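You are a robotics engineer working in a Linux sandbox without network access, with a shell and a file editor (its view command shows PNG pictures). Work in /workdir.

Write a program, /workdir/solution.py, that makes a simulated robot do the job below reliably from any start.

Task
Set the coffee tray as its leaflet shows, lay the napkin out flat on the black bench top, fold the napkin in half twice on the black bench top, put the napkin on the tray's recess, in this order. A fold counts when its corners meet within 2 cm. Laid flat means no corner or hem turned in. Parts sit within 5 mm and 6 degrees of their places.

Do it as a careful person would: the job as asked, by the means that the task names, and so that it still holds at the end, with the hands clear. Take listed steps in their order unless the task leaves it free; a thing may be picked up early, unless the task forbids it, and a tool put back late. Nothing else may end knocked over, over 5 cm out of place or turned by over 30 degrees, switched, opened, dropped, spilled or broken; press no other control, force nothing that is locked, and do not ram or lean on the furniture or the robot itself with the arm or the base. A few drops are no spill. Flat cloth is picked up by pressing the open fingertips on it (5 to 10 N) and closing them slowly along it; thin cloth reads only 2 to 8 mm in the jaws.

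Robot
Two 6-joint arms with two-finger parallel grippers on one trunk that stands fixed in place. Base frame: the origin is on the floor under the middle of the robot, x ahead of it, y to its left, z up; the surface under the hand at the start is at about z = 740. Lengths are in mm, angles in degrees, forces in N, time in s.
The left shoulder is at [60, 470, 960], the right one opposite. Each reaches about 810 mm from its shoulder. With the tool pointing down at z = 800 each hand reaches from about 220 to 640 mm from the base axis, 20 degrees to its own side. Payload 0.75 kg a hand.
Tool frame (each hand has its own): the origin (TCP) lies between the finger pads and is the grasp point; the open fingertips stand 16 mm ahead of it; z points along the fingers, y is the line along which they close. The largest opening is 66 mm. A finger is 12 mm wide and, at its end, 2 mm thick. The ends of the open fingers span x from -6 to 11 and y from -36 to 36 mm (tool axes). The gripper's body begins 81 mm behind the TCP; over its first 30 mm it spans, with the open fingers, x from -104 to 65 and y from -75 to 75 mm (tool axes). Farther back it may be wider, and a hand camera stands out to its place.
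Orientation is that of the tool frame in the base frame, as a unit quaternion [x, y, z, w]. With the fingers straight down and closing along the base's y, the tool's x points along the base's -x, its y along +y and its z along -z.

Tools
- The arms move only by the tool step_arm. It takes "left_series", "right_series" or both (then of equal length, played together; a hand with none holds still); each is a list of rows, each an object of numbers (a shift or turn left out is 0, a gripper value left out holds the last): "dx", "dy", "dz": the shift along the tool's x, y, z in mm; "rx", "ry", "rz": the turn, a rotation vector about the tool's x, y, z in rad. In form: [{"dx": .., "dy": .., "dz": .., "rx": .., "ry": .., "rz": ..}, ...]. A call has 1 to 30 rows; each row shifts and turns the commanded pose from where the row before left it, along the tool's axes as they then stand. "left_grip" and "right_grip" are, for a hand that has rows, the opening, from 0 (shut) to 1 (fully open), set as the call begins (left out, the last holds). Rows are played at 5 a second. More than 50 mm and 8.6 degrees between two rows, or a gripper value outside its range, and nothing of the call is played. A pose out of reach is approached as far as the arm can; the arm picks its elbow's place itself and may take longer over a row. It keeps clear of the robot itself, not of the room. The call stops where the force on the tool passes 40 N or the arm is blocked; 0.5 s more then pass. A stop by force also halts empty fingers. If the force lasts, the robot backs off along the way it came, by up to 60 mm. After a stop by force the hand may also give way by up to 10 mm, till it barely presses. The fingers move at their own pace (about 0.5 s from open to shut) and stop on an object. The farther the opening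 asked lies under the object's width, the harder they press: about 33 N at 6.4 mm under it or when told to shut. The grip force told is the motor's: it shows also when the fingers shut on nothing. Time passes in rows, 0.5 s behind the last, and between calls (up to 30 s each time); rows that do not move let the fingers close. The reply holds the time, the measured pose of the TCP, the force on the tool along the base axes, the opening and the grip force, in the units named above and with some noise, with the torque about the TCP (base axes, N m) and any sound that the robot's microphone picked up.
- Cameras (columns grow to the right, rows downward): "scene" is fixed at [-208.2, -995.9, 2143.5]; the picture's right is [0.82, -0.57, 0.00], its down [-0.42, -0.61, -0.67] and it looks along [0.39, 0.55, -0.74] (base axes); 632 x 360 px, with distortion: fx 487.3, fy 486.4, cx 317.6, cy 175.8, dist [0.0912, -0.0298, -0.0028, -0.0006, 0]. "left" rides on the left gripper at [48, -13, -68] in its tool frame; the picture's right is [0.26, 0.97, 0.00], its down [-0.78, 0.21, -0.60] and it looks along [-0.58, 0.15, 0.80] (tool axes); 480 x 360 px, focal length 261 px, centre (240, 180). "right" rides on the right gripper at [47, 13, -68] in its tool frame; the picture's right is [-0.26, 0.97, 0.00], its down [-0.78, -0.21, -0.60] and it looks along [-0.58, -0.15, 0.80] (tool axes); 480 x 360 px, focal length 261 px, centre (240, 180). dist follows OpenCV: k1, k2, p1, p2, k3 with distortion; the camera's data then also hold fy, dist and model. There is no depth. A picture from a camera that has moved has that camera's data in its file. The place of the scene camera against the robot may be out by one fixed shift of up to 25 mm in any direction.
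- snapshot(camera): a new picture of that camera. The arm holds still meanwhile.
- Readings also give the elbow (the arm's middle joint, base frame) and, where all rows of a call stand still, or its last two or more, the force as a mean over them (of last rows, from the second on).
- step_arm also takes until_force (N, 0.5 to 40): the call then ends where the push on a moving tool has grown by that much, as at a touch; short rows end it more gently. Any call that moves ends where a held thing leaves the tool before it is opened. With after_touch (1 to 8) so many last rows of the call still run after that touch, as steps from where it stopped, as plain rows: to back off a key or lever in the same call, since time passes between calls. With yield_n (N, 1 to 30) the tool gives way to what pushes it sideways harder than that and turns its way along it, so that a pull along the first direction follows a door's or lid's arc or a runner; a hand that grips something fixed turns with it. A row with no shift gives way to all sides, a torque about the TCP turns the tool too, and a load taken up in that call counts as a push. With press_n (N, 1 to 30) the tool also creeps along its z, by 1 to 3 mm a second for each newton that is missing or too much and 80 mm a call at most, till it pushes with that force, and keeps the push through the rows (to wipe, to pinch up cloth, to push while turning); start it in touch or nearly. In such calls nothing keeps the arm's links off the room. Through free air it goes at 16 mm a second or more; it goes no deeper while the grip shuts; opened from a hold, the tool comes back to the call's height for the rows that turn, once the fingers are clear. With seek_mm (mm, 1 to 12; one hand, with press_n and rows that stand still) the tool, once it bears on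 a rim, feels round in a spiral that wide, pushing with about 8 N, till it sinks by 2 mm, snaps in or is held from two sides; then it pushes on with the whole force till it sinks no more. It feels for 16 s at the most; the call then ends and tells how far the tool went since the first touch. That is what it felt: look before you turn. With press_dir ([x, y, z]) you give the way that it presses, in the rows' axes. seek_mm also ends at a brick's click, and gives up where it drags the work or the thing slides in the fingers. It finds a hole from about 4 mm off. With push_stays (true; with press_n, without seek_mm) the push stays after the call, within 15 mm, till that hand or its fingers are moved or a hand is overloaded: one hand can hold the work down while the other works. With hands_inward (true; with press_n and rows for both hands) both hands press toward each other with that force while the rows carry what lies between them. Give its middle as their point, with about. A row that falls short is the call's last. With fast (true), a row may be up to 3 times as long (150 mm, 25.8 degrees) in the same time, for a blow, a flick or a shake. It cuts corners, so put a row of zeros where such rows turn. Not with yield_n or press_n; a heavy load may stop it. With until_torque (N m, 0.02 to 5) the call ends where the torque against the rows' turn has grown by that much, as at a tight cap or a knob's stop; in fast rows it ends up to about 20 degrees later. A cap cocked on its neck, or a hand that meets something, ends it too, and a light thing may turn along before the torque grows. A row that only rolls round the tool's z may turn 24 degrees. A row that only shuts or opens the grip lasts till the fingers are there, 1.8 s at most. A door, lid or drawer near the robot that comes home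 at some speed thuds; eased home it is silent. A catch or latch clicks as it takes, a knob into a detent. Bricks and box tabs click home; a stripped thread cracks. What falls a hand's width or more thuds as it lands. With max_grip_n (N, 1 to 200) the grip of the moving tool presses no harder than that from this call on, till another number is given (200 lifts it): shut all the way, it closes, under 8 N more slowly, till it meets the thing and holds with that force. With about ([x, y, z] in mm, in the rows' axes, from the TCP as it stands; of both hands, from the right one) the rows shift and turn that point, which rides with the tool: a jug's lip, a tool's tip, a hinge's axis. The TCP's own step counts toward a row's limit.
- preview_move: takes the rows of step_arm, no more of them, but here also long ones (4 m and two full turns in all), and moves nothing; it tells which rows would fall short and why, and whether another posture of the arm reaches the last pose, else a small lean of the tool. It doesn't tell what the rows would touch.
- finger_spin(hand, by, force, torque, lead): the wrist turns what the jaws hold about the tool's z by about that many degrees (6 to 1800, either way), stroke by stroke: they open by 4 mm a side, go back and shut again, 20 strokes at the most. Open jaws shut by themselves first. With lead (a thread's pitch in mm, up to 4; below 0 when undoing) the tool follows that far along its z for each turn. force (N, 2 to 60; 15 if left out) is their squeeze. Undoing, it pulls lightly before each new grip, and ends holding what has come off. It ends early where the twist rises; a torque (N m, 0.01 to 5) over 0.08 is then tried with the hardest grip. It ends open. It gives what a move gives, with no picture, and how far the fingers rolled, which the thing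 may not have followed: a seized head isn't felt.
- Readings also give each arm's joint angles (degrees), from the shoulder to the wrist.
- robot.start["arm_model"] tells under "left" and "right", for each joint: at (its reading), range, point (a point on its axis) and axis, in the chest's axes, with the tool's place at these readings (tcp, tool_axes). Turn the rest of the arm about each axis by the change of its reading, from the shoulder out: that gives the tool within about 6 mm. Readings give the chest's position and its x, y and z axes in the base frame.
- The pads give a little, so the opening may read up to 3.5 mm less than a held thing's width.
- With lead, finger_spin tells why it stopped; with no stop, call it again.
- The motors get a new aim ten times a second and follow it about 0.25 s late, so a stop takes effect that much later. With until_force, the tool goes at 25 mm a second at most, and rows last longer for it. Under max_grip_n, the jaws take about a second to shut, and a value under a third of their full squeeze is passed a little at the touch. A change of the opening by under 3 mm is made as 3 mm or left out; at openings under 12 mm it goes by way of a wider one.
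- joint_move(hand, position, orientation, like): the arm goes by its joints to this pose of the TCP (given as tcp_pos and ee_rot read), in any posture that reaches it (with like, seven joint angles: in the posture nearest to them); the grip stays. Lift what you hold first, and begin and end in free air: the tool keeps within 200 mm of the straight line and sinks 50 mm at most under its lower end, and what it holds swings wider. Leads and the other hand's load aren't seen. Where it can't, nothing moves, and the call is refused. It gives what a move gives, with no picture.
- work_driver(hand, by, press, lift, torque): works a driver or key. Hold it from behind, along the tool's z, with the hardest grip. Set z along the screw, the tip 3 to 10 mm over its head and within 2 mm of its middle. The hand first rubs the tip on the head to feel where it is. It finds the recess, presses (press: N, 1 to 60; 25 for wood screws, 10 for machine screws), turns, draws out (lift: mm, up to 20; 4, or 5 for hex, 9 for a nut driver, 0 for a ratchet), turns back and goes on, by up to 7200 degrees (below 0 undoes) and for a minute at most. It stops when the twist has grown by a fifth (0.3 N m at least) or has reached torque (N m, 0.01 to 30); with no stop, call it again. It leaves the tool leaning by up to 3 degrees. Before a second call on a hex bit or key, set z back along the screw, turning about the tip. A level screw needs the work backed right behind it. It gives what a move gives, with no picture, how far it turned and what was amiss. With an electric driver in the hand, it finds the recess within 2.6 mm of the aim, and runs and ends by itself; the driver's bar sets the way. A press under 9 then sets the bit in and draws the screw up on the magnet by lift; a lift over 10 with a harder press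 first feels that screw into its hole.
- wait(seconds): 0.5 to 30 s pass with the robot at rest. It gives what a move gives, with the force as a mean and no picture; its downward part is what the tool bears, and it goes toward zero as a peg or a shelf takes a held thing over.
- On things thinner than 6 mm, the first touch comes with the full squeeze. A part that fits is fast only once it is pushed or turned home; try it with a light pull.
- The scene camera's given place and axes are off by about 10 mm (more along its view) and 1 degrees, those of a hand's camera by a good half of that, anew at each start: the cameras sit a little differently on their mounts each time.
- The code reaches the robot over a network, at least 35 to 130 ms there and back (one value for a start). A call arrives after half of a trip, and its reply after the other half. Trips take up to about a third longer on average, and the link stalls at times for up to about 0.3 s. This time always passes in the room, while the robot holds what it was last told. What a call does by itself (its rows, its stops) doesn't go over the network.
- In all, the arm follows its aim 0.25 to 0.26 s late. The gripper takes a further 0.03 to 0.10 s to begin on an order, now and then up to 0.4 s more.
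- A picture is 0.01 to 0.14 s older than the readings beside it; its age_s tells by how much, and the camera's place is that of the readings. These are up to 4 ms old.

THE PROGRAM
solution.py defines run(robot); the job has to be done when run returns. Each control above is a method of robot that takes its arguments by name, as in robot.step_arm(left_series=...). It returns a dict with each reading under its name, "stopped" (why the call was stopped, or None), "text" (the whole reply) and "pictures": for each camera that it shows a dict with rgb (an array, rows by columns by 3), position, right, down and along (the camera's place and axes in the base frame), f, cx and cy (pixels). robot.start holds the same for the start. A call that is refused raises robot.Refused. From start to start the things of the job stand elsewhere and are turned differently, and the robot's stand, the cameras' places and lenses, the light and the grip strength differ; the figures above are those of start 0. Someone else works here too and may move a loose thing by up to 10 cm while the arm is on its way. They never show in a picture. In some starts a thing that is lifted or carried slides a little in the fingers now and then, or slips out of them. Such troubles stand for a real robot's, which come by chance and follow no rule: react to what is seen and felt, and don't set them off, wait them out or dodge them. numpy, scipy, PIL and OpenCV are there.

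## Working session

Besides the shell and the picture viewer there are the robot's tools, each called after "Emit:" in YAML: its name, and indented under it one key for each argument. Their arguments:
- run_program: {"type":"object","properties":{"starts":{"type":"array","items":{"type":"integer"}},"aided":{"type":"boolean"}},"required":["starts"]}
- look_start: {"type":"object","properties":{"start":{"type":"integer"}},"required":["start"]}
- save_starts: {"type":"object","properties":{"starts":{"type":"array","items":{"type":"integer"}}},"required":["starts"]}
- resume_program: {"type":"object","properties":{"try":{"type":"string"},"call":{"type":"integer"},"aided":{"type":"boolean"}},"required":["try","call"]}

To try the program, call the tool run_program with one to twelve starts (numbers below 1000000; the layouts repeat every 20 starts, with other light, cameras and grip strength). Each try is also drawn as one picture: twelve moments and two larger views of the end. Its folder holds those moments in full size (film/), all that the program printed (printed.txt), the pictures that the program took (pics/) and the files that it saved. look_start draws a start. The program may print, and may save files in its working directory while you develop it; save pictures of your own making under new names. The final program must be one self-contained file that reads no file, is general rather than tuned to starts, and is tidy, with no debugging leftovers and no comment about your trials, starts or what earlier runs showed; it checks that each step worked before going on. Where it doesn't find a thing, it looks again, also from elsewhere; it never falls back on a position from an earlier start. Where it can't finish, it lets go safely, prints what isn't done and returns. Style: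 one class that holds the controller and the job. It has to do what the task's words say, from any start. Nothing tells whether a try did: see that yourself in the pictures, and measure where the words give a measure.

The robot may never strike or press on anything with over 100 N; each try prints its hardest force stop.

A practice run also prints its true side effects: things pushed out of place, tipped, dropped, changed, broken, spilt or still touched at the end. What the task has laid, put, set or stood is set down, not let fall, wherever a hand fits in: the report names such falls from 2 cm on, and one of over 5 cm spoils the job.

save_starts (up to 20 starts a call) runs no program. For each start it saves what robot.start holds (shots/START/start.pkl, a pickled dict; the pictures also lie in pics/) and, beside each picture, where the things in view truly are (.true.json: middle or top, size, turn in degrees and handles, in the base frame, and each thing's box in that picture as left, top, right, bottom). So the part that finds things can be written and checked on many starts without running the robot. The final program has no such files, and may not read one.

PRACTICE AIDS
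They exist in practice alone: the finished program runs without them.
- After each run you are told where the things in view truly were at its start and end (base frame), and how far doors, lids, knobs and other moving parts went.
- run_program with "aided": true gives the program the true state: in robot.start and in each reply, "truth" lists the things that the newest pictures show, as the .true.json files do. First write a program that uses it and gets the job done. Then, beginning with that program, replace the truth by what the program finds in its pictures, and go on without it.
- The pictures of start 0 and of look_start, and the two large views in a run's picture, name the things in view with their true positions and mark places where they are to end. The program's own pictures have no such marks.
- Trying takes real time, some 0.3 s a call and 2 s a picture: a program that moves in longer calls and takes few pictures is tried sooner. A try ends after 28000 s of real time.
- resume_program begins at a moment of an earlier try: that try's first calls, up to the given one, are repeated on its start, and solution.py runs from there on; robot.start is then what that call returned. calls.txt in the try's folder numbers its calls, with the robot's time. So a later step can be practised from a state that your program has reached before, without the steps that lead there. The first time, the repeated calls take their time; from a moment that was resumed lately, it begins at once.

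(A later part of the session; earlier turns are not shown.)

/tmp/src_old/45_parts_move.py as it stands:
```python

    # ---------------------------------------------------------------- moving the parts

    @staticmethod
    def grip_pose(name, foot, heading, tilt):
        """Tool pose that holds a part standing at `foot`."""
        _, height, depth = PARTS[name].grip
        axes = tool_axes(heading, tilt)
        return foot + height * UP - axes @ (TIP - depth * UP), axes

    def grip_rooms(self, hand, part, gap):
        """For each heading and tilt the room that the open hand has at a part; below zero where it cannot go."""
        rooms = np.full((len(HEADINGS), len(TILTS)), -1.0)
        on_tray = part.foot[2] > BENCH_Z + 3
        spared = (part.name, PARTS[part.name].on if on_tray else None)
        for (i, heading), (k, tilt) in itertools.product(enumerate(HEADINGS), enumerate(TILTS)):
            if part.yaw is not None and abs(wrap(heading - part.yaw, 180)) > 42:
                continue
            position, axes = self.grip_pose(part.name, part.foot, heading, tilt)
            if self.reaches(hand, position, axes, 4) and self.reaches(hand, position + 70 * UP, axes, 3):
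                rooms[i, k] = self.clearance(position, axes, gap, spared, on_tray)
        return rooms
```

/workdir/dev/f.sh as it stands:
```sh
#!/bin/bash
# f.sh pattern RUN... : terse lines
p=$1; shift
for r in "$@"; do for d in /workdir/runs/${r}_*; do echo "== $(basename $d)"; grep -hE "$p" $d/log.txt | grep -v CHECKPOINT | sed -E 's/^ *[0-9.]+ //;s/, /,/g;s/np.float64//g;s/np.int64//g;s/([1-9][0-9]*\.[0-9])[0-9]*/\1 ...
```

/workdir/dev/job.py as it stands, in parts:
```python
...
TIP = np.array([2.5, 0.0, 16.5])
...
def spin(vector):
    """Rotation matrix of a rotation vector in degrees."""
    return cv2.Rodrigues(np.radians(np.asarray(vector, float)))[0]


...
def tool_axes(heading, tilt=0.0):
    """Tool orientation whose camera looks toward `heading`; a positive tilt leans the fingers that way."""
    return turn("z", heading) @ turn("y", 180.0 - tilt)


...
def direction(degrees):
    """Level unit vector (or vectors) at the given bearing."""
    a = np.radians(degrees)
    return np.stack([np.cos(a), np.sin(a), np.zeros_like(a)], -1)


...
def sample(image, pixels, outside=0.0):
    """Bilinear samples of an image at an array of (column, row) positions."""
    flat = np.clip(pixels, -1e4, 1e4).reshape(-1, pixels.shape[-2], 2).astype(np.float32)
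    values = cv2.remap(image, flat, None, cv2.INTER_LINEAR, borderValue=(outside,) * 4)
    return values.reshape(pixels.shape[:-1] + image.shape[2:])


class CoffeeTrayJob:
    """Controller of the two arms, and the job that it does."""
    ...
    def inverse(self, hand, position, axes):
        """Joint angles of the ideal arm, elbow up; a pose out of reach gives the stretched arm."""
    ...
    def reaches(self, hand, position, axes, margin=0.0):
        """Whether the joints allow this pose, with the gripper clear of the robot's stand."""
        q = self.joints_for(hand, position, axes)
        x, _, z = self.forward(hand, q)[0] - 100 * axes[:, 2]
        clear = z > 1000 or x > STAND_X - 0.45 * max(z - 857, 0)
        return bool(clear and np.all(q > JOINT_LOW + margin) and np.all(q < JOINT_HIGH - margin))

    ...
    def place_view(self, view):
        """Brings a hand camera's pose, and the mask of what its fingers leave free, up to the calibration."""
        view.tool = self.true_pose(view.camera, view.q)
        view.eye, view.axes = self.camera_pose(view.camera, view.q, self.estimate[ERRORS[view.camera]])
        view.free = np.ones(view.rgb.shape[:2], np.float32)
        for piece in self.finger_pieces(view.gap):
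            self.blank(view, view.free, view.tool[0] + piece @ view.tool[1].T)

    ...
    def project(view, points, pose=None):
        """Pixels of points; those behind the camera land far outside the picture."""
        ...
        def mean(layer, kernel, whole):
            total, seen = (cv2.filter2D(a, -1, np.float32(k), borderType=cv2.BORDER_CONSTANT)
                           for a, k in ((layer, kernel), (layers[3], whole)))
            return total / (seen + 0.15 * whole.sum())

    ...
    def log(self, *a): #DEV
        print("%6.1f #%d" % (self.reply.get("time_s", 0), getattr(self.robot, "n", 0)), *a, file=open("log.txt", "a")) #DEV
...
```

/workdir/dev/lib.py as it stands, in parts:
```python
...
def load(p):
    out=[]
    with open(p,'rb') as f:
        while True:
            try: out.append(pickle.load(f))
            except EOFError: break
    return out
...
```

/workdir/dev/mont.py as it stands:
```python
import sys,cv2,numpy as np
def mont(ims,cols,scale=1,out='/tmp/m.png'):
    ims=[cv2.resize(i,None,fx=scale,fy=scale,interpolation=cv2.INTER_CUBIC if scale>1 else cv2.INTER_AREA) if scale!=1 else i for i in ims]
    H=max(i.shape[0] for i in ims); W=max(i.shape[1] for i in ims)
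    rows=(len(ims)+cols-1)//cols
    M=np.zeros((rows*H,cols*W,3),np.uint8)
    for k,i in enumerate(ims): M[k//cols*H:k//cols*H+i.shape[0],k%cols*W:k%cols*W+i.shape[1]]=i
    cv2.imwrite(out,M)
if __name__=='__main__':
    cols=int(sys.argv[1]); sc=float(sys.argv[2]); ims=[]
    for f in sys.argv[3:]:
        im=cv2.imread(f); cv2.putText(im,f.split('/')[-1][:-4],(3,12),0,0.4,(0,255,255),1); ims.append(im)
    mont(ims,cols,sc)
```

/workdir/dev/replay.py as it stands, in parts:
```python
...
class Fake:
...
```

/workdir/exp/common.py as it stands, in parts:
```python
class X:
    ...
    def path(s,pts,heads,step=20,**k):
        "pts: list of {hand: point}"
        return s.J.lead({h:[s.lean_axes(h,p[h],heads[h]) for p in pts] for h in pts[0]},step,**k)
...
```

```bash
cd /workdir && cat src/45_parts_move.py
```

```text
    # ---------------------------------------------------------------- planning the parts' moves

    @staticmethod
    def grip_pose(name, foot, heading, tilt):
        """Tool pose that holds a part."""
        _, height, depth = PARTS[name].grip
        axes = tool_axes(heading, tilt)
        height += 5 * abs(axes[2, 0]) + depth * abs(axes[2, 2])
        return foot + height * UP - axes @ (TIP - depth * UP), axes

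    @staticmethod
    def open_gap(name, play=14.0):
        return min(OPENING, PARTS[name].grip[0] + play)

    def hold_costs(self, hand, part, gap, turned=0.0):
        """How awkward it is to hold a part at each heading (plus `turned`) and tilt; infinite where it cannot be."""
        spec, costs = PARTS[part.name], np.full((len(HEADINGS), len(TILTS)), np.inf)
        if length((part.foot - self.shoulder(hand))[:2]) > 780:
            return costs
        for (i, heading), (k, tilt) in itertools.product(enumerate(HEADINGS + turned), enumerate(TILTS)):
            position, axes = self.grip_pose(part.name, part.foot, heading, tilt)
            if spec.lug and part.yaw is not None and abs(wrap(heading - part.yaw, 180)) > 42:
                continue
            if self.reaches(hand, position, axes, 4) and self.reaches(hand, position + 70 * UP, axes, 3):
                room = self.clearance(position, axes, gap, (part.name, spec.on), part.foot[2] > BENCH_Z + 3)
                q = self.joints_for(hand, position, axes)
                if room > 3:
                    costs[i, k] = (0.25 * abs(tilt) + 0.4 * max(0, tilt - 20) + 0.03 * abs(q[5]) + 0.05 * abs(q[3])
                                   + 0.5 * max(0, 45 - q[2]) + 60 / room)
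        return costs

    def route(self, hand, part, goal, heading, turned, tilt):
        """Tool poses that take a part upright to over its goal, as low over the bench as can be; or None."""
        hull = self.part_hull(part) - part.foot
        hull, shift = np.vstack([hull, hull * [0.5, 0.5, 1]]), goal.foot - part.foot
        shares = np.linspace(0, 1, int(max(length(shift) / 14, abs(turned) / 6)) + 2)
        steps = np.abs(np.arange(len(shares)) - np.arange(len(shares))[:, None])
        best, lowest = None, np.inf
        for bow in (0, 25, -25, 50, -50, 80, -80):
            feet = part.foot + np.outer(shares, shift) + np.outer(np.sin(np.pi * shares), bow * unit(np.cross(shift, UP)))
            feet[:, 2] = np.r_[part.foot[2] + 9, np.full(len(shares) - 2, BENCH_Z + 9), goal.foot[2] + 22]
            for foot, share in zip(feet, shares):
                room = 0.0
                while room < 7.9 and foot[2] < BENCH_Z + 120 and feet[:, 2].mean() + 0.06 * abs(bow) < lowest:
                    pose = self.grip_pose(part.name, foot, heading + share * turned, tilt)
                    room = min(self.clearance(*pose, PARTS[part.name].grip[0], (part.name,)),
                               self.room_around(foot + hull @ turn("z", share * turned).T, (part.name,)))
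                    foot[2] += max(8 - room, 3) * (room < 7.9)
                if room < 7.9:
                    break
            else:
                feet[:, 2] = (feet[:, 2] - 14 * np.maximum(steps - 1, 0)).max(1)
                poses = [self.grip_pose(part.name, foot, heading + share * turned, tilt) for foot, share in zip(feet, shares)]
                smooth = np.abs(np.diff([self.joints_for(hand, *pose) for pose in poses], axis=0)).max() < 30
                height = feet[:, 2].mean() + 0.06 * abs(bow)
                if height < lowest and smooth and all(self.reaches(hand, *pose, 2) for pose in poses):
                    best, lowest = poses, height
                elif not smooth:
                    break
        return best

    def plan_move(self, part, goal):
        """The best hand, hold and route to move a part to a goal, or None; the goal's yaw may be open."""
        spec, pitch, options = PARTS[part.name], HEADINGS[1] - HEADINGS[0], []
        fixed = goal.yaw is not None and part.yaw is not None
        wanted, period = (wrap(goal.yaw - part.yaw, spec.period), spec.period) if fixed else (0.0, pitch)
        for hand in SIDE:
            taking = self.hold_costs(hand, part, self.open_gap(part.name))
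            if np.isfinite(taking).any():
                leaving = self.hold_costs(hand, goal, self.open_gap(part.name, 10), wanted)
                for turned in wanted + period * np.arange(-(270 // period) - 1, 270 // period + 2):
                    costs = taking + np.roll(leaving, -round((turned - wanted) / pitch), 0) + 0.02 * abs(turned)
                    options += [(costs[i, k], hand, HEADINGS[i], turned, TILTS[k]) for i, k in np.argwhere(np.isfinite(costs))]
        for cost, hand, heading, turned, tilt in sorted(options)[:40]:
            poses = self.route(hand, part, goal, heading, turned, tilt)
            if poses:
                return Record(part=part, goal=goal, hand=hand, heading=heading, turned=turned, tilt=tilt, poses=poses, cost=cost)
        return None

    def place_of(self, name):
        """A part as it is to stand on the tray."""
        spec = PARTS[name]
        return self.upright(name, self.on_tray([*SEATS[spec.on or name][:2], spec.foot]),
                            None if spec.yaw is None else spec.yaw + self.estimate[TRAY_POSE][2])

    def plan_relay(self, part):
        """A move of a part into the recess, from where it can reach its own place; or None."""
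        place = self.place_of(part.name)
        for u, v in ((-100, 0), (-100, -55), (-100, 55), (-30, -50), (-30, 50)):
            foot = self.on_tray([u, v, RECESS_Z])
            if all(length(other.foot - foot) > 70 for other in self.parts.values()):
                for yaw in (place.yaw, None) if PARTS[part.name].lug else (None,):
                    plan = self.plan_move(part, self.upright(part.name, foot, yaw))
                    if plan:
                        plan.goal.yaw = None if part.yaw is None else part.yaw + plan.turned
                        onward = self.plan_move(plan.goal, place)
                        if onward:
                            plan.cost = max(plan.cost, onward.cost) + 15
                            return plan
        return None

    def next_move(self, name):
        """The move that brings a part on: to its place, into the recess, or a neighbour out of its way."""
        part, place = self.parts[name], self.place_of(name)
        plans = [self.plan_move(part, place)]
        if plans[0] is None or plans[0].cost > 45:
            plans.append(self.plan_relay(part))
        if any(plans):
            return min(filter(None, plans), key=lambda plan: plan.cost)
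        loose = [other for other in self.parts.values() if other is not part and other.name not in self.done]
        loose = [other for other in loose if length(other.foot - part.foot) < 160]
        known, blocks = self.parts, {}
        for other in loose:
            self.parts = {key: value for key, value in known.items() if value is not other}
            blocks[other.name] = any(np.isfinite(self.hold_costs(hand, part, self.open_gap(name))).any() for hand in SIDE)
        self.parts = known
        loose.sort(key=lambda other: (not blocks[other.name], length(other.foot - part.foot)))
        return next(filter(None, map(self.plan_relay, loose)), None)

    # ---------------------------------------------------------------- moving the parts

    def holds_part(self, hand, name):
        return abs(self.gap[hand] + 1 - PARTS[name].grip[0]) < 4.5

    def pick(self, plan):
        """Looks at a part once more from just over it, and grips it; tells how it sits in the tool, or None."""
        hand, part, spec = plan.hand, plan.part, PARTS[plan.part.name]
        position, axes = self.grip_pose(part.name, part.foot, plan.heading, plan.tilt)
        above, gap = (spec.height - spec.grip[1] + 20) * UP, self.open_gap(part.name)
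        self.use(hand)
        self.swing_to(hand, position + above + 35 * UP, axes, gap=OPENING)
        self.line_to(hand, position + above, axes, rest=3)
        seen = self.measure(part, [self.snap(hand)], 7.0)
        self.check_parts() #DEV
        if seen is None or (spec.lug and None not in (seen.yaw, part.yaw) and abs(wrap(seen.yaw - part.yaw)) > 25):
            self.line_to(hand, position + above + 40 * UP, axes)
            return None
        if seen.yaw is None or (part.yaw is not None and abs(wrap(seen.yaw - part.yaw, spec.period)) > 12):
            seen.yaw = part.yaw
        self.parts[part.name] = seen
        position, axes = self.grip_pose(part.name, seen.foot, plan.heading, plan.tilt)
        self.line_to(hand, position + above - 12 * UP, axes, gap=gap, rest=3)
        self.settle(hand, position + above - 12 * UP, axes, TIP, within=(1.5, 4, 1.5), tries=3)
        if self.line_to(hand, position + UP, axes, step=6, rest=3):
            self.settle(hand, position, axes, TIP, within=(1.5, 1.2, 1.5), tries=3)
            self.log("at", self.tip(hand) - position - axes @ TIP, len(self.trace)); self.trace = []; grasp = self.pose(hand) #DEV
            self.set_gap(hand, 0, max_grip_n=GRIP)
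            self.set_gap(hand, 0)
            self.log("gripped", self.gap[hand], self.reply[hand + "_gripper_force"], self.pose(hand)[0] - grasp[0]) #DEV
            if self.holds_part(hand, part.name):
                position, axes = self.pose(hand)
                return Record(name=part.name, foot=(seen.foot - position) @ axes * [1, 0, 1],
                              axes=axes.T @ turn("z", seen.yaw or 0.0), turned=seen.yaw is not None)
        self.release(hand, gap)
        return None

    def release(self, hand, gap):
        """Opens the fingers and lifts them straight off."""
        self.set_gap(hand, gap)
        position, axes = self.pose(hand)
        self.line_to(hand, position + 60 * UP, axes, step=15, rest=3)

    def held_part(self, hold, view):
        """The part in the fingers as a picture shows it; the hold is corrected if it has slid."""
        position, axes = view.tool
        now = axes @ hold.axes
        guess = Record(name=hold.name, foot=position + axes @ hold.foot, lean=np.degrees([-now[1, 2], now[0, 2]]),
                       yaw=bearing(now[:, 0]) if hold.turned else None)
        doubt = [3, 0.5, 1, 0.1, 0.1] if PARTS[hold.name].bulge else [3, 0.5, 3, 0.7, 4]
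        part = self.fit_rim(guess, [view], doubt, 4.0, bearing(axes[:, 1]) - 90)
        self.log("in hand", hold.name, "%.2f/%d" % (part.share, part.shown), (part.foot - guess.foot) @ axes, part.lean - guess.lean, "true", self.miss_of(guess)) #DEV
        slid = max(length(part.foot - guess.foot) / 3.2, length(part.lean - guess.lean) / 5.5)
        if part.share < 0.55 or slid < 1 + 0.1 * PARTS[hold.name].skirt:
            return guess
        hold.foot = (part.foot - position) @ axes
        hold.axes = axes.T @ spin([*part.lean, 0.0]) @ turn("z", bearing(now[:, 0]))
        return part

    def set_down(self, hand, hold, goal):
        """Lowers a held part onto its goal, and feels for the seat if it stays on the edge."""
        yaw = bearing(self.pose(hand)[1] @ hold.axes[:, 0])
        if goal.yaw is not None and hold.turned:
            yaw += wrap(goal.yaw - yaw, PARTS[hold.name].period)
        axes = turn("z", yaw) @ hold.axes.T
        position = goal.foot - axes @ hold.foot

        def left():
            now, now_axes = self.pose(hand)
            return now + now_axes @ hold.foot - goal.foot

        self.line_to(hand, position + 12 * UP, axes, step=8, rest=3)
        self.settle(hand, position + 11 * UP, axes, hold.foot, within=(0.8, 2.5, 1.2))
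        self.log("over", left(), len(self.trace)); self.trace = [] #DEV
        self.line_to(hand, position - 1.5 * UP, axes, step=2.5, rest=4)
        self.log("down", left(), self.reply[hand + "_ft_force"]) #DEV
        if left()[2] > 3:
            self.settle(hand, position - UP, axes, hold.foot, within=(1.0, 3.5, 3), tries=2)
            self.log("again", left(), self.reply[hand + "_ft_force"]) #DEV
        if left()[2] > 3.5:
            self.note(self.robot.step_arm(**{hand + "_series": [{}] * 3}, press_n=6, seek_mm=4, press_dir=(-axes[2]).tolist()))
            self.command[hand] = self.reading[hand]
            self.adrift.add(hand)
            self.log("seek", left(), self.reply[hand + "_ft_force"], self.reply["stopped"], [v for k, v in self.reply.items() if "since" in k]) #DEV

    def move_part(self, plan):
        """Carries out a planned move; tells whether the part was let go at its goal."""
        hand, name, goal = plan.hand, plan.part.name, plan.goal
        self.log("MOVE", name, hand, plan.heading, plan.tilt, round(plan.turned), "lift", round(max(p[0][2] for p in plan.poses) - self.grip_pose(name, plan.part.foot, 0, plan.tilt)[0][2]), "cost", round(plan.cost), goal.foot.round()) #DEV
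        hold = self.pick(plan)
        if hold is None:
            return False
        del self.parts[name]
        path = self.straight(hand, self.pose(hand), plan.poses[0], 12) + [self.joints_for(hand, *pose) for pose in plan.poses[1:]]
        self.follow({hand: path}, rest=3)
        if not self.holds_part(hand, name):
            self.log("LOST", self.gap, self.reply["stopped"]) #DEV
            self.release(hand, self.gap[hand])
            return False
        view, tray = self.snap(hand), self.estimate[TRAY_POSE]
        self.parts[name] = self.held_part(hold, view)
        self.calibrate(view, drift=0.5)
        self.log("tray", getattr(view, "fit", None), self.estimate[TRAY_POSE] - tray) #DEV
        goal.foot = self.on_tray(self.to_tray(goal.foot, tray))
        self.set_down(hand, hold, goal)
        held = self.holds_part(hand, name)
        self.release(hand, self.open_gap(name, 10))
        self.parts[name] = goal
        return held

    def sits_right(self, name, views, leeway=1.0):
        """Whether the pictures show a part on its place; its entry is brought up to date."""
        place, spec = self.place_of(name), PARTS[name]
        part = self.measure(place, views, 12.0)
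        if part is None:
            return False
        self.parts[name] = part
        free = self.fit_rim(part, views, [3, 3, 3, 0.1, 0.1] if spec.bulge else [3, 3, 3, 8, 8])
        turned = 0.0 if part.yaw is None else wrap(part.yaw - place.yaw, spec.period)
        self.log("CHECK", name, (part.foot - place.foot)[:2], "free", free.foot - place.foot, free.lean, "%.2f" % free.share, round(turned, 1), "true", self.miss_of(place)) #DEV
        return max(length(part.foot - place.foot) / 3.8, length(free.lean) / (5 + 0.3 * spec.skirt),
                   abs(turned) / (4.5 if spec.lug else 7.0)) < leeway

    def look_at_tray(self, hand, target, distance, asides=(-30, 30)):
        """Pictures, from different sides, of a place on the tray."""
        self.use(hand)
        outward = bearing(target - self.shoulder(hand))
        views = [self.look_down(hand, target, distance, outward + aside) for aside in asides]
        for view in views:
            self.calibrate(view, 2.0 if view is views[0] else 0.1)
        return views

    def inspect(self, name, hand, leeway):
        """Whether a part is on its place, by two looks if need be; its entry is dropped if neither shows it."""
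        supposed = self.parts[name] = self.place_of(name)
        target, other = supposed.foot + 20 * UP, OTHER[hand]
        looks = [(hand, (-30, 30)), (other if length(target - self.shoulder(other)) < 790 else hand, (-60, 0, 60))]
        if any(self.sits_right(name, self.look_at_tray(eye, target, 215, asides), leeway) for eye, asides in looks):
            return True
        if self.parts[name] is supposed:
            del self.parts[name]
        return False

    def set_part(self, name):
        """Brings one part to its place, whatever comes between."""
        for attempt in range(9):
            plan = self.next_move(name) if name in self.parts else None
            if plan is None or not self.move_part(plan):
                self.survey_parts(15.0 * (attempt % 3 - 1))
            elif plan.part.name == name and length(plan.goal.foot - self.place_of(name).foot) < 10:
                if self.inspect(name, plan.hand, 1 + 0.05 * attempt):
                    self.done.append(name)
                    return
        raise self.Trouble("the %s could not be set" % name)

    def set_tray(self):
        """Sets all parts in the leaflet's order, then looks them over and sets again what has been disturbed."""
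        self.survey_parts()
        for name in PARTS:
            self.set_part(name)
            self.mark(name) #DEV
        carriers = [spec.on for spec in PARTS.values()]
        views = self.look_at_tray("right", self.on_tray([95.0, 0.0, RIM_Z + 20]), 270)
        for name in PARTS:
            if name not in carriers and not self.sits_right(name, views):
                self.done.remove(name)
                if self.inspect(name, "right", 1.25):
                    self.done.append(name)
                else:
                    self.set_part(name)
            self.parts[name] = self.place_of(name)
```

```bash
cd /workdir && W=220 dev/f.sh "VARIANT|mid|hang|end|SHAPE|pre " 085 086 084; W=220 dev/f.sh "hem|corners|view|down|SHAPE" 079 080; cat runs/085_start7/printed.txt | tail -30
```

```text
== 085_start7
#278 VARIANT ['-10','7','56','0','190']
#289 mid [[75,317,1],[64,61,1],[66,62,10],[75,304,7]] 0.45 21 L[[135,187,2]] [35.8,6.7]
#294 hang [[53,332,55],[63,327,55],[54,318,61],[87,370,67]] 0.1 200 L[[120,332,187]] [65.8,3.1]
#305 SHAPE [150. 157.] [ 6.  2. 13.  5.] fill 0.95 turn 5 true [7,9,11,13,14,19]
#305 end [[54,182,1],[58,176,2],[51,168,1],[58,164,6]] 0.25 25 L[[72,115,180]] [65.8,66]
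== 086_start7
#278 VARIANT ['-10','7','66','0','190']
#289 mid [[73,309,1],[63,74,1],[66,75,11],[75,298,11]] 0.41 41 L[[133,184,2]] [35.8,3.1]
#294 hang [[57,321,60],[69,315,67],[59,307,73],[58,344,72]] 0.08 214 L[[121,330,187]] [65.8,2.2]
#305 SHAPE [152. 165.] [ 5. 11. 11.  3.] fill 0.93 turn 4 true [11,15,15,15,18,25]
#305 end [[55,178,1],[66,164,2],[56,153,1],[58,166,9]] 0.27 24 L[[71,114,180]] [65.8,66]
== 084_start7
#278 VARIANT ['080_start7','f1_278','278','-20','18','36','20','190']
#289 mid [[74,328,1],[63,51,1],[55,68,9],[73,311,10]] 0.47 16 L[[123,186,2]] [35.8,1.7]
#290 hang [[42,340,1],[179,181,1],[88,306,51],[68,339,56]] 0.2 201 L[[120,331,188]] [35.8,1.7]
#301 SHAPE [188. 235.] [ 2. 98. 79. 11.] fill 0.64 turn 7 true [15,72,76,122,136,180]
#301 end [[50,250,1],[187,134,1],[73,178,1],[58,178,2]] 0.33 38 L[[71,112,179]] [65.8,65.8]
== 079_start11
#296 TRUTH view [[137,307,127],[144,33,115],[42,56,1],[52,322,1]] 0.45 873
#298 hem 8 0.13 []
#298 corners [[25,35,0],[63,325,0]]
#299 TRUTH view [[109,305,69],[72,39,78],[42,56,1],[52,323,1]] 0.46 818
#301 hem 2 0.03 [-0.]
#301 corners [[23,35,0],[69,323,0]]
#302 TRUTH down [[64,304,6],[23,43,12],[41,55,1],[52,322,1]] 0.46 763
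#315 SHAPE [150. 310.] [21. 17. 11. 12.] fill 0.89 turn -9 true [18,25,261,271,284,293]
#329 SHAPE [182. 242.] [  4. 110.  34.  50.] fill 0.66 turn 6 true [2,68,69,177,178,197]
== 080_start7
#263 TRUTH view [[72,333,1],[57,50,1],[134,46,124],[148,317,132]] 0.45 877
#265 hem 37 0.04 []
#265 corners [[66,34,0],[79,326,0]]
#266 TRUTH view [[74,334,1],[57,50,1],[107,48,76],[143,318,77]] 0.51 822
#268 hem 0 -0 [14.]
#268 corners [[66,48,0],[79,340,0]]
#269 TRUTH down [[74,334,1],[57,49,1],[58,66,14],[91,332,17]] 0.49 759
#282 SHAPE [151. 302.] [8. 4. 4. 6.] fill 0.96 turn -2 true [9,10,283,284,288,289]
#297 SHAPE [151. 223.] [66. 41. 18. 21.] fill 0.70 turn -12 true [11,47,54,98,109,144]
```

```bash
cd /workdir && ls runs/079_start11 | grep -E "map_(29|30|31)"; ls runs/079_start11/pics | tail -20; cat dev/m.py; cat dev/lib.py | head -80
```

```text
map_297_laidl.png
map_298_laidr.png
map_300_laidl.png
map_301_laidr.png
map_315_folded.png
322_right.json
322_right.png
332_left.json
332_left.png
343_left.json
343_left.png
344_right.json
344_right.png
346_left.json
346_left.png
347_right.json
347_right.png
359_left.json
359_left.png
362_left.json
362_left.png
374_left.json
374_left.png
376_left.json
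376_left.png
"m.py cols scale RUN pattern : montage of the maps and peeks of a run"
import sys,glob,re,cv2,numpy as np
cols,scale,run,pat=int(sys.argv[1]),float(sys.argv[2]),sys.argv[3],sys.argv[4]
F=[f for d in sorted(glob.glob('/workdir/runs/%s*'%run)) for f in sorted(glob.glob(d+'/map_*')+glob.glob(d+'/peek_*')+glob.glob(d+'/air_*'),key=lambda m:int(re.search(r'_(\d+)_',m.split('/')[-1])[1])) if re.search(pat,f.split('/')[-1])]
ims=[]
for f in F:
    im=cv2.imread(f); im=im[0:450,40:520] if 'map_' in f else im; c=np.zeros((450 if any('map_' in g for g in F) else 360,480,3),np.uint8)
    if im.shape[1]>480: im=im[:,76:556]
    c[:im.shape[0],:im.shape[1]]=im; c=cv2.resize(c,None,fx=scale,fy=scale,interpolation=cv2.INTER_AREA); cv2.putText(c,f.split('start')[1][:-4].replace('/map','').replace('/peek',''),(2,c.shape[0]-4),0,.4,(0,255,255)); ims.append(c)
ims+=[0*ims[0]]*(-len(ims)%cols)
cv2.imwrite('/tmp/m.png',np.vstack([np.hstack(ims[k:k+cols]) for k in range(0,len(ims),cols)]))
import numpy as np, pickle, time
from scipy.spatial.transform import Rotation as Rot
class Rec:
    """wraps robot and records calls"""
    def __init__(s, robot):
        s.r=robot; s.Refused=robot.Refused; s.start=robot.start; s.f=open('log.pkl','wb'); s.n=0
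        pickle.dump(('start',{},robot.start),s.f); s.f.flush()
    def __getattr__(s,name):
        fn=getattr(s.r,name)
        def call(**kw):
            rep=fn(**kw); s.n+=1
            pickle.dump((name,kw,{k:v for k,v in rep.items()}),s.f); s.f.flush()
            return rep
        return call
    def note(s,tag,**kw):
        pickle.dump(('note',dict(tag=tag,**kw),{}),s.f); s.f.flush()
def load(p):
    out=[]
    with open(p,'rb') as f:
        while True:
            try: out.append(pickle.load(f))
            except EOFError: break
    return out
DOWN=np.array([[-1,0,0],[0,1,0],[0,0,-1.]])
def Rz(d): return Rot.from_euler('z',d,degrees=True).as_matrix()
def Ry(d): return Rot.from_euler('y',d,degrees=True).as_matrix()
def Rx(d): return Rot.from_euler('x',d,degrees=True).as_matrix()
def pose(r,h): return np.array(r[h+'_tcp_pos'],float), Rot.from_quat(r[h+'_ee_rot']).as_matrix()
def rows_between(p0,R0,p1,R1,step=40,ang=7.5):
    rv=Rot.from_matrix(R0.T@R1).as_rotvec()
    n=int(max(1,np.ceil(np.linalg.norm(p1-p0)/step),np.ceil(np.degrees(np.linalg.norm(rv))/ang)))
    rows=[];R=R0
    for i in range(n):
        d=R.T@(p1-p0)/n
        rows.append(dict(dx=d[0],dy=d[1],dz=d[2],rx=rv[0]/n,ry=rv[1]/n,rz=rv[2]/n))
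        R=R@Rot.from_rotvec(rv/n).as_matrix()
    return [{k:float(v) for k,v in r.items()} for r in rows]
SG={'left':-1,'right':1}
def rx(a): c,s=np.cos(a),np.sin(a); return np.array([[1,0,0],[0,c,-s],[0,s,c]])
def ry(a): c,s=np.cos(a),np.sin(a); return np.array([[c,0,s],[0,1,0],[-s,0,c]])
def rz(a): c,s=np.cos(a),np.sin(a); return np.array([[c,-s,0],[s,c,0],[0,0,1]])
def shoulder(h): return np.array([60,-470*SG[h],960.])
def fk(h,q):
    """q: 6 joint angles in degrees"""
    s=SG[h]; q=np.radians(q)
    R=rz(s*q[0])@ry(q[1]); p=shoulder(h)+R@[60,0,300.]
    R=R@ry(q[2]); p=p+R@[0,0,300.]
    R=R@rz(s*q[3])@ry(q[4])@rz(s*q[5])
    return p+R@[0,0,200.],R
def ik(h,p,R):
    s=SG[h]; w=p-200*R[:,2]-shoulder(h)
    d=np.linalg.norm(w); L1=np.hypot(60,300); L2=300
    c=(d*d-L1*L1-L2*L2)/(2*L1*L2)
    if abs(c)>1: return None
    e=np.arccos(c); off=np.arctan2(60,300)
    hd=np.arctan2(w[1],w[0]); a=np.arctan2(np.hypot(w[0],w[1]),w[2])-np.arctan2(L2*np.sin(e),L1+L2*np.cos(e))
    q2=a-off; q3=e+off
    M=(rz(hd)@ry(q2+q3)).T@R
    q5=np.arccos(np.clip(M[2,2],-1,1)); q4=np.arctan2(M[1,2],M[0,2]); q6=np.arctan2(M[2,1],-M[2,0])
    return np.degrees([s*hd,q2,q3,s*q4,q5,s*q6])
def q6(r,h): return np.delete(np.array(r[h+'_joint angles'],float),2)
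class Arms:
    def __init__(s,robot):
        s.robot=robot; s.r=robot.start
        s.cmd={h:pose(s.r,h) for h in SG}
        s.cam={}
        for h in SG:
            p,R=pose(s.r,h); c=s.r['pictures'][h]
            s.cam[h]=(R.T@(c['position']-p),R.T@np.stack([c['right'],c['down'],c['along']],1))
    def go(s,h,p,R,grip=None,**kw):
        p=np.array(p,float)
        rows=rows_between(*s.cmd[h],p,R)
        return s.play(h,rows,p,R,grip,**kw)
    def play(s,h,rows,p,R,grip=None,**kw):
        for i in range(0,len(rows),30):
            a={h+'_series':rows[i:i+30]}
            if grip is not None: a[h+'_grip']=grip
            s.r=s.robot.step_arm(**a,**kw)
            if s.r['stopped']: print('stopped',s.r['stopped'])
        s.cmd[h]=(p,R); return s.r
```

```bash
cd /workdir && python3 - <<'E'
import cv2,numpy as np
d='runs/079_start11/'
a=[cv2.imread(d+'pics/'+n+'.png') for n in ('343_left','344_right','346_left','347_right')]
b=[cv2.resize(cv2.imread(d+n+'.png')[0:360,0:480],(480,360)) for n in ('map_297_laidl','map_298_laidr','map_300_laidl','map_301_laidr')]
cv2.imwrite('/tmp/m.png',cv2.resize(np.vstack([np.hstack(a),np.hstack(b)]),None,fx=.8,fy=.8))
E
```

```text
(no output)
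```

View /tmp/m.png

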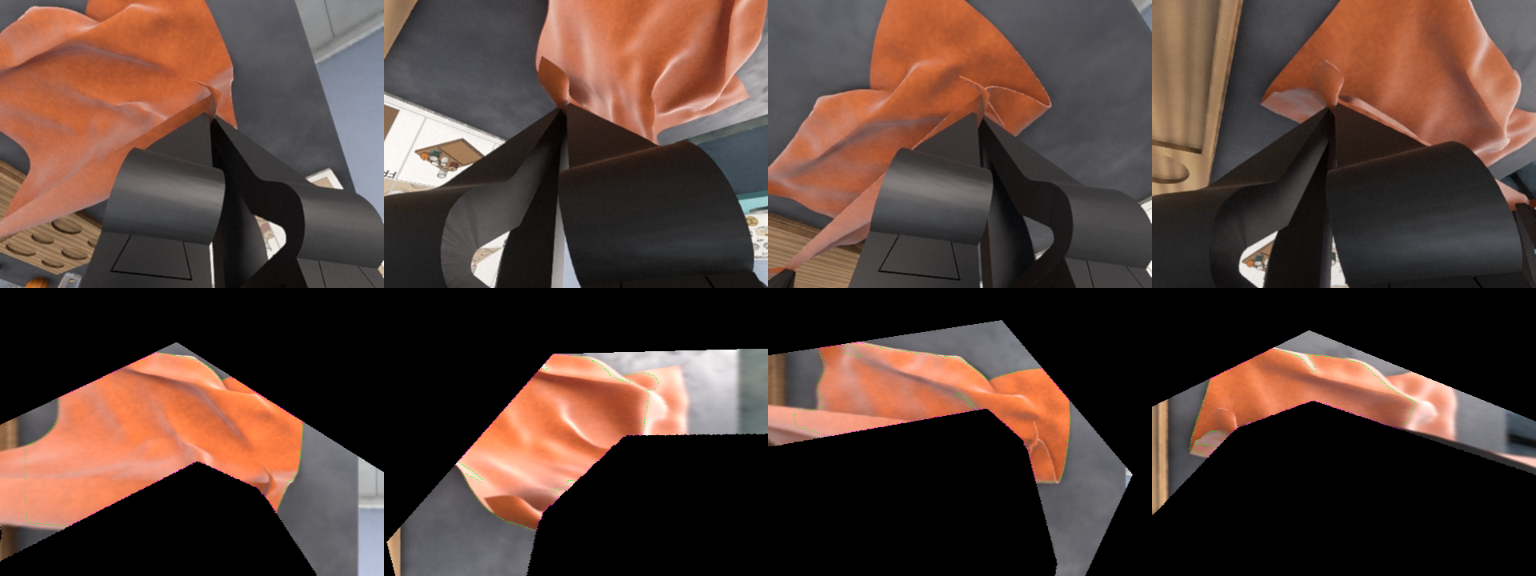

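```bash
cd /workdir && ls runs/079_start11/film runs/080_start7/film; grep -n "" runs/079_start11/calls.txt | sed -n '335,350p' | cut -c1-150; cat dev/replay.py; cat dev/dry.py; sed -n 80,140p dev/lib.py
```

```text
runs/079_start11/film:
00_495s.png
01_495s.png
02_522s.png
03_522s.png
04_550s.png
05_550s.png
06_584s.png
07_584s.png
08_615s.png
09_615s.png
10_647s.png
11_647s.png

runs/080_start7/film:
00_0s.png
01_31s.png
02_61s.png
03_88s.png
04_114s.png
05_143s.png
06_186s.png
07_232s.png
08_294s.png
09_366s.png
10_454s.png
11_557s.png
import sys; sys.path.insert(0,'/workdir/dev')
from lib import load, pickle
import job, numpy as np, cv2
from job import *
from mont import mont
np.set_printoptions(precision=2,suppress=True,linewidth=200)
class Fake:
    Refused=Exception
    def __init__(s,L): s.start=L[0][2]
def open_run(run):
    L=load(f'/workdir/runs/{run}/log.pkl')
    if L[1][0]=='note' and 'mount' in L[1][1]:
        J=CoffeeTrayJob.__new__(CoffeeTrayJob); J.mount=L[1][1]['mount']; J.reading={}; J.gap={'left':66,'right':66}; J.parts={}; J.held={'left':None,'right':None}; J.estimate=L[1][1]['est']
    else: J=CoffeeTrayJob(Fake(L))
    return L,J
def views(L,J,setcal=True):
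    """yields (index, call number, view, last note)"""
    note=None; n=0
    for i,(name,kw,r) in enumerate(L):
        if name=='note':
            note=kw
            if setcal and 'est' in kw: J.estimate=kw['est'].copy(); J.covariance=kw['cov'].copy()
            continue
        n+=name!='start'
        if 'left_tcp_pos' in r: J.note(r)
        if name=='snapshot':
            v=J.make_view(kw['camera'],r['pictures'][kw['camera']]); v.raw=r['pictures'][kw['camera']]['rgb']; v.truth=r.get('truth'); v.n=n
            yield i,n,v,note
def bgr(rgb): return np.clip(rgb,0,255).astype(np.uint8)[...,::-1].copy()
"""dry.py RUN CALL : runs solution.py against a crude stand-in (ideal arms, napkin drawn as a still quad) to catch coding errors"""
import sys,os,runpy,numpy as np,cv2,time; sys.path.insert(0,'/workdir/dev')
from lib import load,Rot
import job
L=load(f'/workdir/runs/{sys.argv[1]}/log.pkl'); N=int(sys.argv[2])
calls=[r for n,k,r in L if n!='note']; first=int(sys.argv[3]) if len(sys.argv)>3 else 0
calls=calls[:N-first+1]
class Dry:
    class Refused(Exception): pass
    def __init__(s):
        s.state=dict(next(r for r in calls[::-1] if 'left_tcp_pos' in r)); s.state.pop('pictures',None); s.start={**calls[0],**s.state}
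        s.truth=next((r['truth'] for r in calls[::-1] if any(t['name']=='napkin' for t in r.get('truth') or [])),[])
        s.mount=job.CoffeeTrayJob(type('F',(),{'start':load('/workdir/runs/035_start2/log.pkl')[0][2]})).mount; s.n=0; s.rows=0
    def rep(s,**k): s.n+=1; return {**s.state,'stopped':None,'truth':s.truth,**k}
    def pose(s,h): return np.array(s.state[h+'_tcp_pos'],float),Rot.from_quat(s.state[h+'_ee_rot']).as_matrix()
    def step_arm(s,**kw):
        for h in ('left','right'):
            p,R=s.pose(h)
            for r in kw.get(h+'_series',[]):
                d=np.array([r.get(k,0) for k in('dx','dy','dz')]); w=[r.get(k,0) for k in('rx','ry','rz')]
                assert np.linalg.norm(d)<50.01*(3 if kw.get('fast') else 1) and np.isfinite(d).all(); p=p+R@d; R=R@Rot.from_rotvec(w).as_matrix(); s.rows+=1
            s.state[h+'_tcp_pos']=p; s.state[h+'_ee_rot']=Rot.from_matrix(R).as_quat(); s.state[h+'_ft_force']=[0,0,float(np.clip(748-(p+16*R[:,2])[2],0,20))*3]; s.state.pop(h+'_mean force',None)
            if h+'_grip' in kw: s.state[h+'_finger_gap']=max(2,66*kw[h+'_grip'])
        return s.rep()
    def joint_move(s,hand,position,orientation,like=None): s.state[hand+'_tcp_pos']=position; s.state[hand+'_ee_rot']=orientation; return s.rep()
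    def wait(s,**k): return s.rep()
    def snapshot(s,camera):
        h='left' if camera=='scene' else camera
        p,R=s.pose(h); e=p+R@s.mount[h][0]; A=R@s.mount[h][1]; im=np.full((360,480,3),70,np.uint8)
        for t in s.truth:
            if t['name']=='napkin':
                c=np.array(t['own_corners'],float); c=c if t['lies_open']>0.6 else np.array(t['centre'])+np.array([[-74,-74,0],[74,-74,0],[74,74,0],[-74,74,0]])*[1,2 if t['lies_open']>.35 else 1,1]; c[:,2]=741; l=(c-e)@A; l[:,2]=np.maximum(l[:,2],5); cv2.fillPoly(im,[(l[:,:2]/l[:,2:]*261+[240,180]).astype(np.int32)],(220,110,50))
        s.n+=1; return dict(stopped=None,truth=s.truth,pictures={camera:dict(rgb=im,position=e,right=A[:,0],down=A[:,1],along=A[:,2],f=261,cx=240,cy=180)})
os.makedirs('/tmp/dry',exist_ok=True); os.chdir('/tmp/dry'); os.system('rm -f /tmp/dry/*'); r=Dry(); t=time.time()
runpy.run_path('/workdir/solution.py')['run'](r); print('dry ok: calls',r.n,'rows',r.rows,'cpu',round(time.time()-t))
        s.cmd[h]=(p,R); return s.r
    def goq(s,h,p,R,grip=None):
        p=np.array(p,float)
        q0=ik(h,*s.cmd[h]); q1=ik(h,p,R)
        if q1 is None: print('no ik',p); return None
        n=int(max(2,np.ceil(np.abs(q1-q0).max()/5)))
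        rows=[];a=s.cmd[h]
        for i in range(1,n+1):
            b=fk(h,q0+(q1-q0)*i/n); rows+=rows_between(*a,*b,step=49,ang=8.5); a=b
        return s.play(h,rows,p,R,grip)
    def snap(s,c):
        s.r=s.robot.snapshot(camera=c); return s.r['pictures'][c]
    def aim(s,h,target,dist,R):
        """tool position so that camera axis hits target at dist"""
        cp,cR=s.cam[h]
        return np.array(target,float)-dist*(R@cR[:,2])-R@cp
def tool(yaw,tilt=0,flip=False):
    return Rz(yaw)@Ry(-tilt)@DOWN@(Rz(180) if flip else np.eye(3))
def save(J,robot,tag,**extra):
    st={k:v for k,v in J.__dict__.items() if k not in('robot','reply','picture','mosaic','skins')}
    pickle.dump((st,extra),open(f'ck_{tag}.pkl','wb')); robot.note('ck',est=J.estimate,cov=J.covariance,mount=J.mount); J.log('CHECKPOINT',tag,'call',robot.n)
def restore(cls,robot,run,tag,n=0):
    J=cls.__new__(cls); st,extra=pickle.load(open(f'/workdir/runs/{run}/ck_{tag}.pkl','rb')); J.friction={h:np.zeros((2,6)) for h in SG}; J.adrift=set(); J.skins={}; J.sightings=[]; J.done=[]; J.parts={}; J.trace=[]; J.heading={}; J.twist={}; J.slant={h:0 for h in SG}; J.__dict__.update(st); J.robot=robot; J.reply=robot.start; robot.n=n
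    robot.note('ck',est=J.estimate,cov=J.covariance,mount=J.mount); return J,extra
```

```bash
cd /workdir && python3 - <<'E'
import cv2,numpy as np
a=[cv2.imread('runs/079_start11/film/%s.png'%n) for n in ('04_550s','06_584s')]
print(a[0].shape)
s=cv2.imread('shots/11/pics/000_scene.png') if False else None
cv2.imwrite('/tmp/m.png',np.hstack(a))
E
ls shots/11 shots/11/pics
```

```text
(400, 640, 3)
shots/11:
pics
start.pkl

shots/11/pics:
000_left.json
000_left.png
000_left.true.json
000_right.json
000_right.png
000_right.true.json
000_scene.json
000_scene.png
000_scene.true.json
```

View /workdir/start0/pics/000_scene.png

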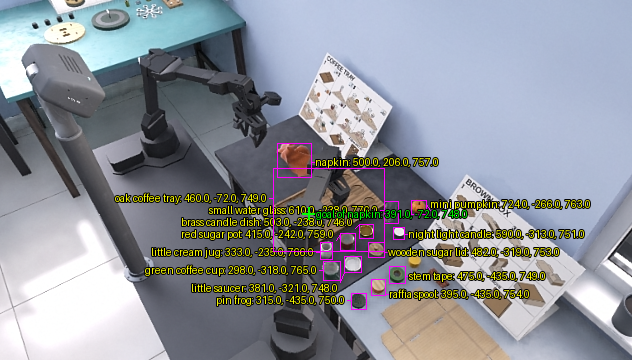

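```bash
cd /workdir && python3 dev/build.py && cat > /tmp/a.py <<'E'
import sys; sys.path.insert(0,'/workdir/dev')
from replay import *
from lib import restore
L=load('/workdir/runs/035_start2/log.pkl'); J=CoffeeTrayJob(Fake(L))
pic=L[0][2]['pictures']['left']
for back,z in ((130,125),(105,95)):
  out=[]
  for hd in range(-120,1,15):
    for tilt in range(-30,41,10):
      for roll in range(-40,41,10):
        R=spin(roll*direction(hd))@tool_axes(hd,tilt); ok=True; sc=[]
        for ty in (-172,-72,28):
            B=lambda u,v,h=0:np.array([255+u,ty+117+v,740+h],float)
            tip=B(35+back,305,z); p=tip-R@TIP
            if not J.reaches('left',p,R,4): ok=False; break
        if not ok: continue
        v=Record(camera='left',rgb=np.zeros((360,480,3)),dist=None,focal=np.array([261,261.]),centre=np.array([239.5,179.5]),q=J.inverse('left',p,R),gap=2); J.place_view(v)
        def vis(vs):
            P=np.array([B(u,w) for u in range(10,101,10) for w in vs]); s=sample(v.free,J.project(v,P)[None])[0]>.99
            t=(v.eye[2]-tip[2])/(v.eye[2]-740); hid=(v.eye[0]+(P[:,0]-v.eye[0])*t>tip[0]-12)
            return (s&~hid).mean()
        out.append((hd,tilt,roll,round(vis(range(300,361,10)),2),round(vis(range(10,81,10)),2),round(np.degrees(np.arccos(-R[2,2])))))
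  print(back,z,'both',sorted(out,key=lambda o:-min(o[3],o[4])+o[5]*.001)[:6])
  print(' left',sorted(out,key=lambda o:-o[3]+o[5]*.001+abs(o[0]+60)*.0005)[:5]); print(' right',sorted(out,key=lambda o:-o[4]+o[5]*.001+abs(o[0]+60)*.0005)[:5])
E
python3 /tmp/a.py 2>&1 | sed 's/np.float64//g'
```

```text
130 125 both [(-30, -30, -30, (0.73), (0.89), 41), (0, -30, -30, (0.7), (0.7), 41), (-15, -30, -30, (0.66), (1.0), 41), (-15, -30, -40, (0.66), (1.0), 48), (-15, -30, -20, (0.64), (0.75), 36), (0, -30, -40, (0.63), (0.95), 48)]
 left [(-120, 0, 0, (1.0), (0.0), 0), (-105, -10, 0, (1.0), (0.0), 10), (-105, -10, -10, (1.0), (0.0), 14), (-90, -20, -10, (1.0), (0.0), 22), (-75, -30, -10, (1.0), (0.0), 31)]
 right [(-60, 20, -20, (0.0), (1.0), 28), (-60, 20, -10, (0.0), (0.99), 22), (-60, 20, -30, (0.0), (1.0), 36), (-45, 0, -30, (0.01), (1.0), 30), (-45, 0, -20, (0.0), (0.99), 20)]
105 95 both [(-15, -30, -30, (0.71), (1.0), 41), (0, -30, -30, (0.7), (0.8), 41), (0, -30, -40, (0.7), (1.0), 48), (-30, -30, -30, (0.67), (0.88), 41), (-15, -30, -40, (0.6), (0.89), 48), (-45, -20, -20, (0.51), (0.55), 28)]
 left [(-105, -10, 0, (1.0), (0.0), 10), (-105, -10, -10, (1.0), (0.0), 14), (-120, 0, 0, (0.99), (0.0), 0), (-90, -20, -10, (0.99), (0.0), 22), (-75, -30, -10, (0.97), (0.0), 31)]
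 right [(-60, 30, -10, (0.0), (1.0), 31), (-60, 30, -20, (0.0), (1.0), 36), (-45, 10, -30, (0.03), (1.0), 31), (-60, 30, -30, (0.0), (1.0), 41), (-30, -10, -30, (0.3), (1.0), 31)]
```

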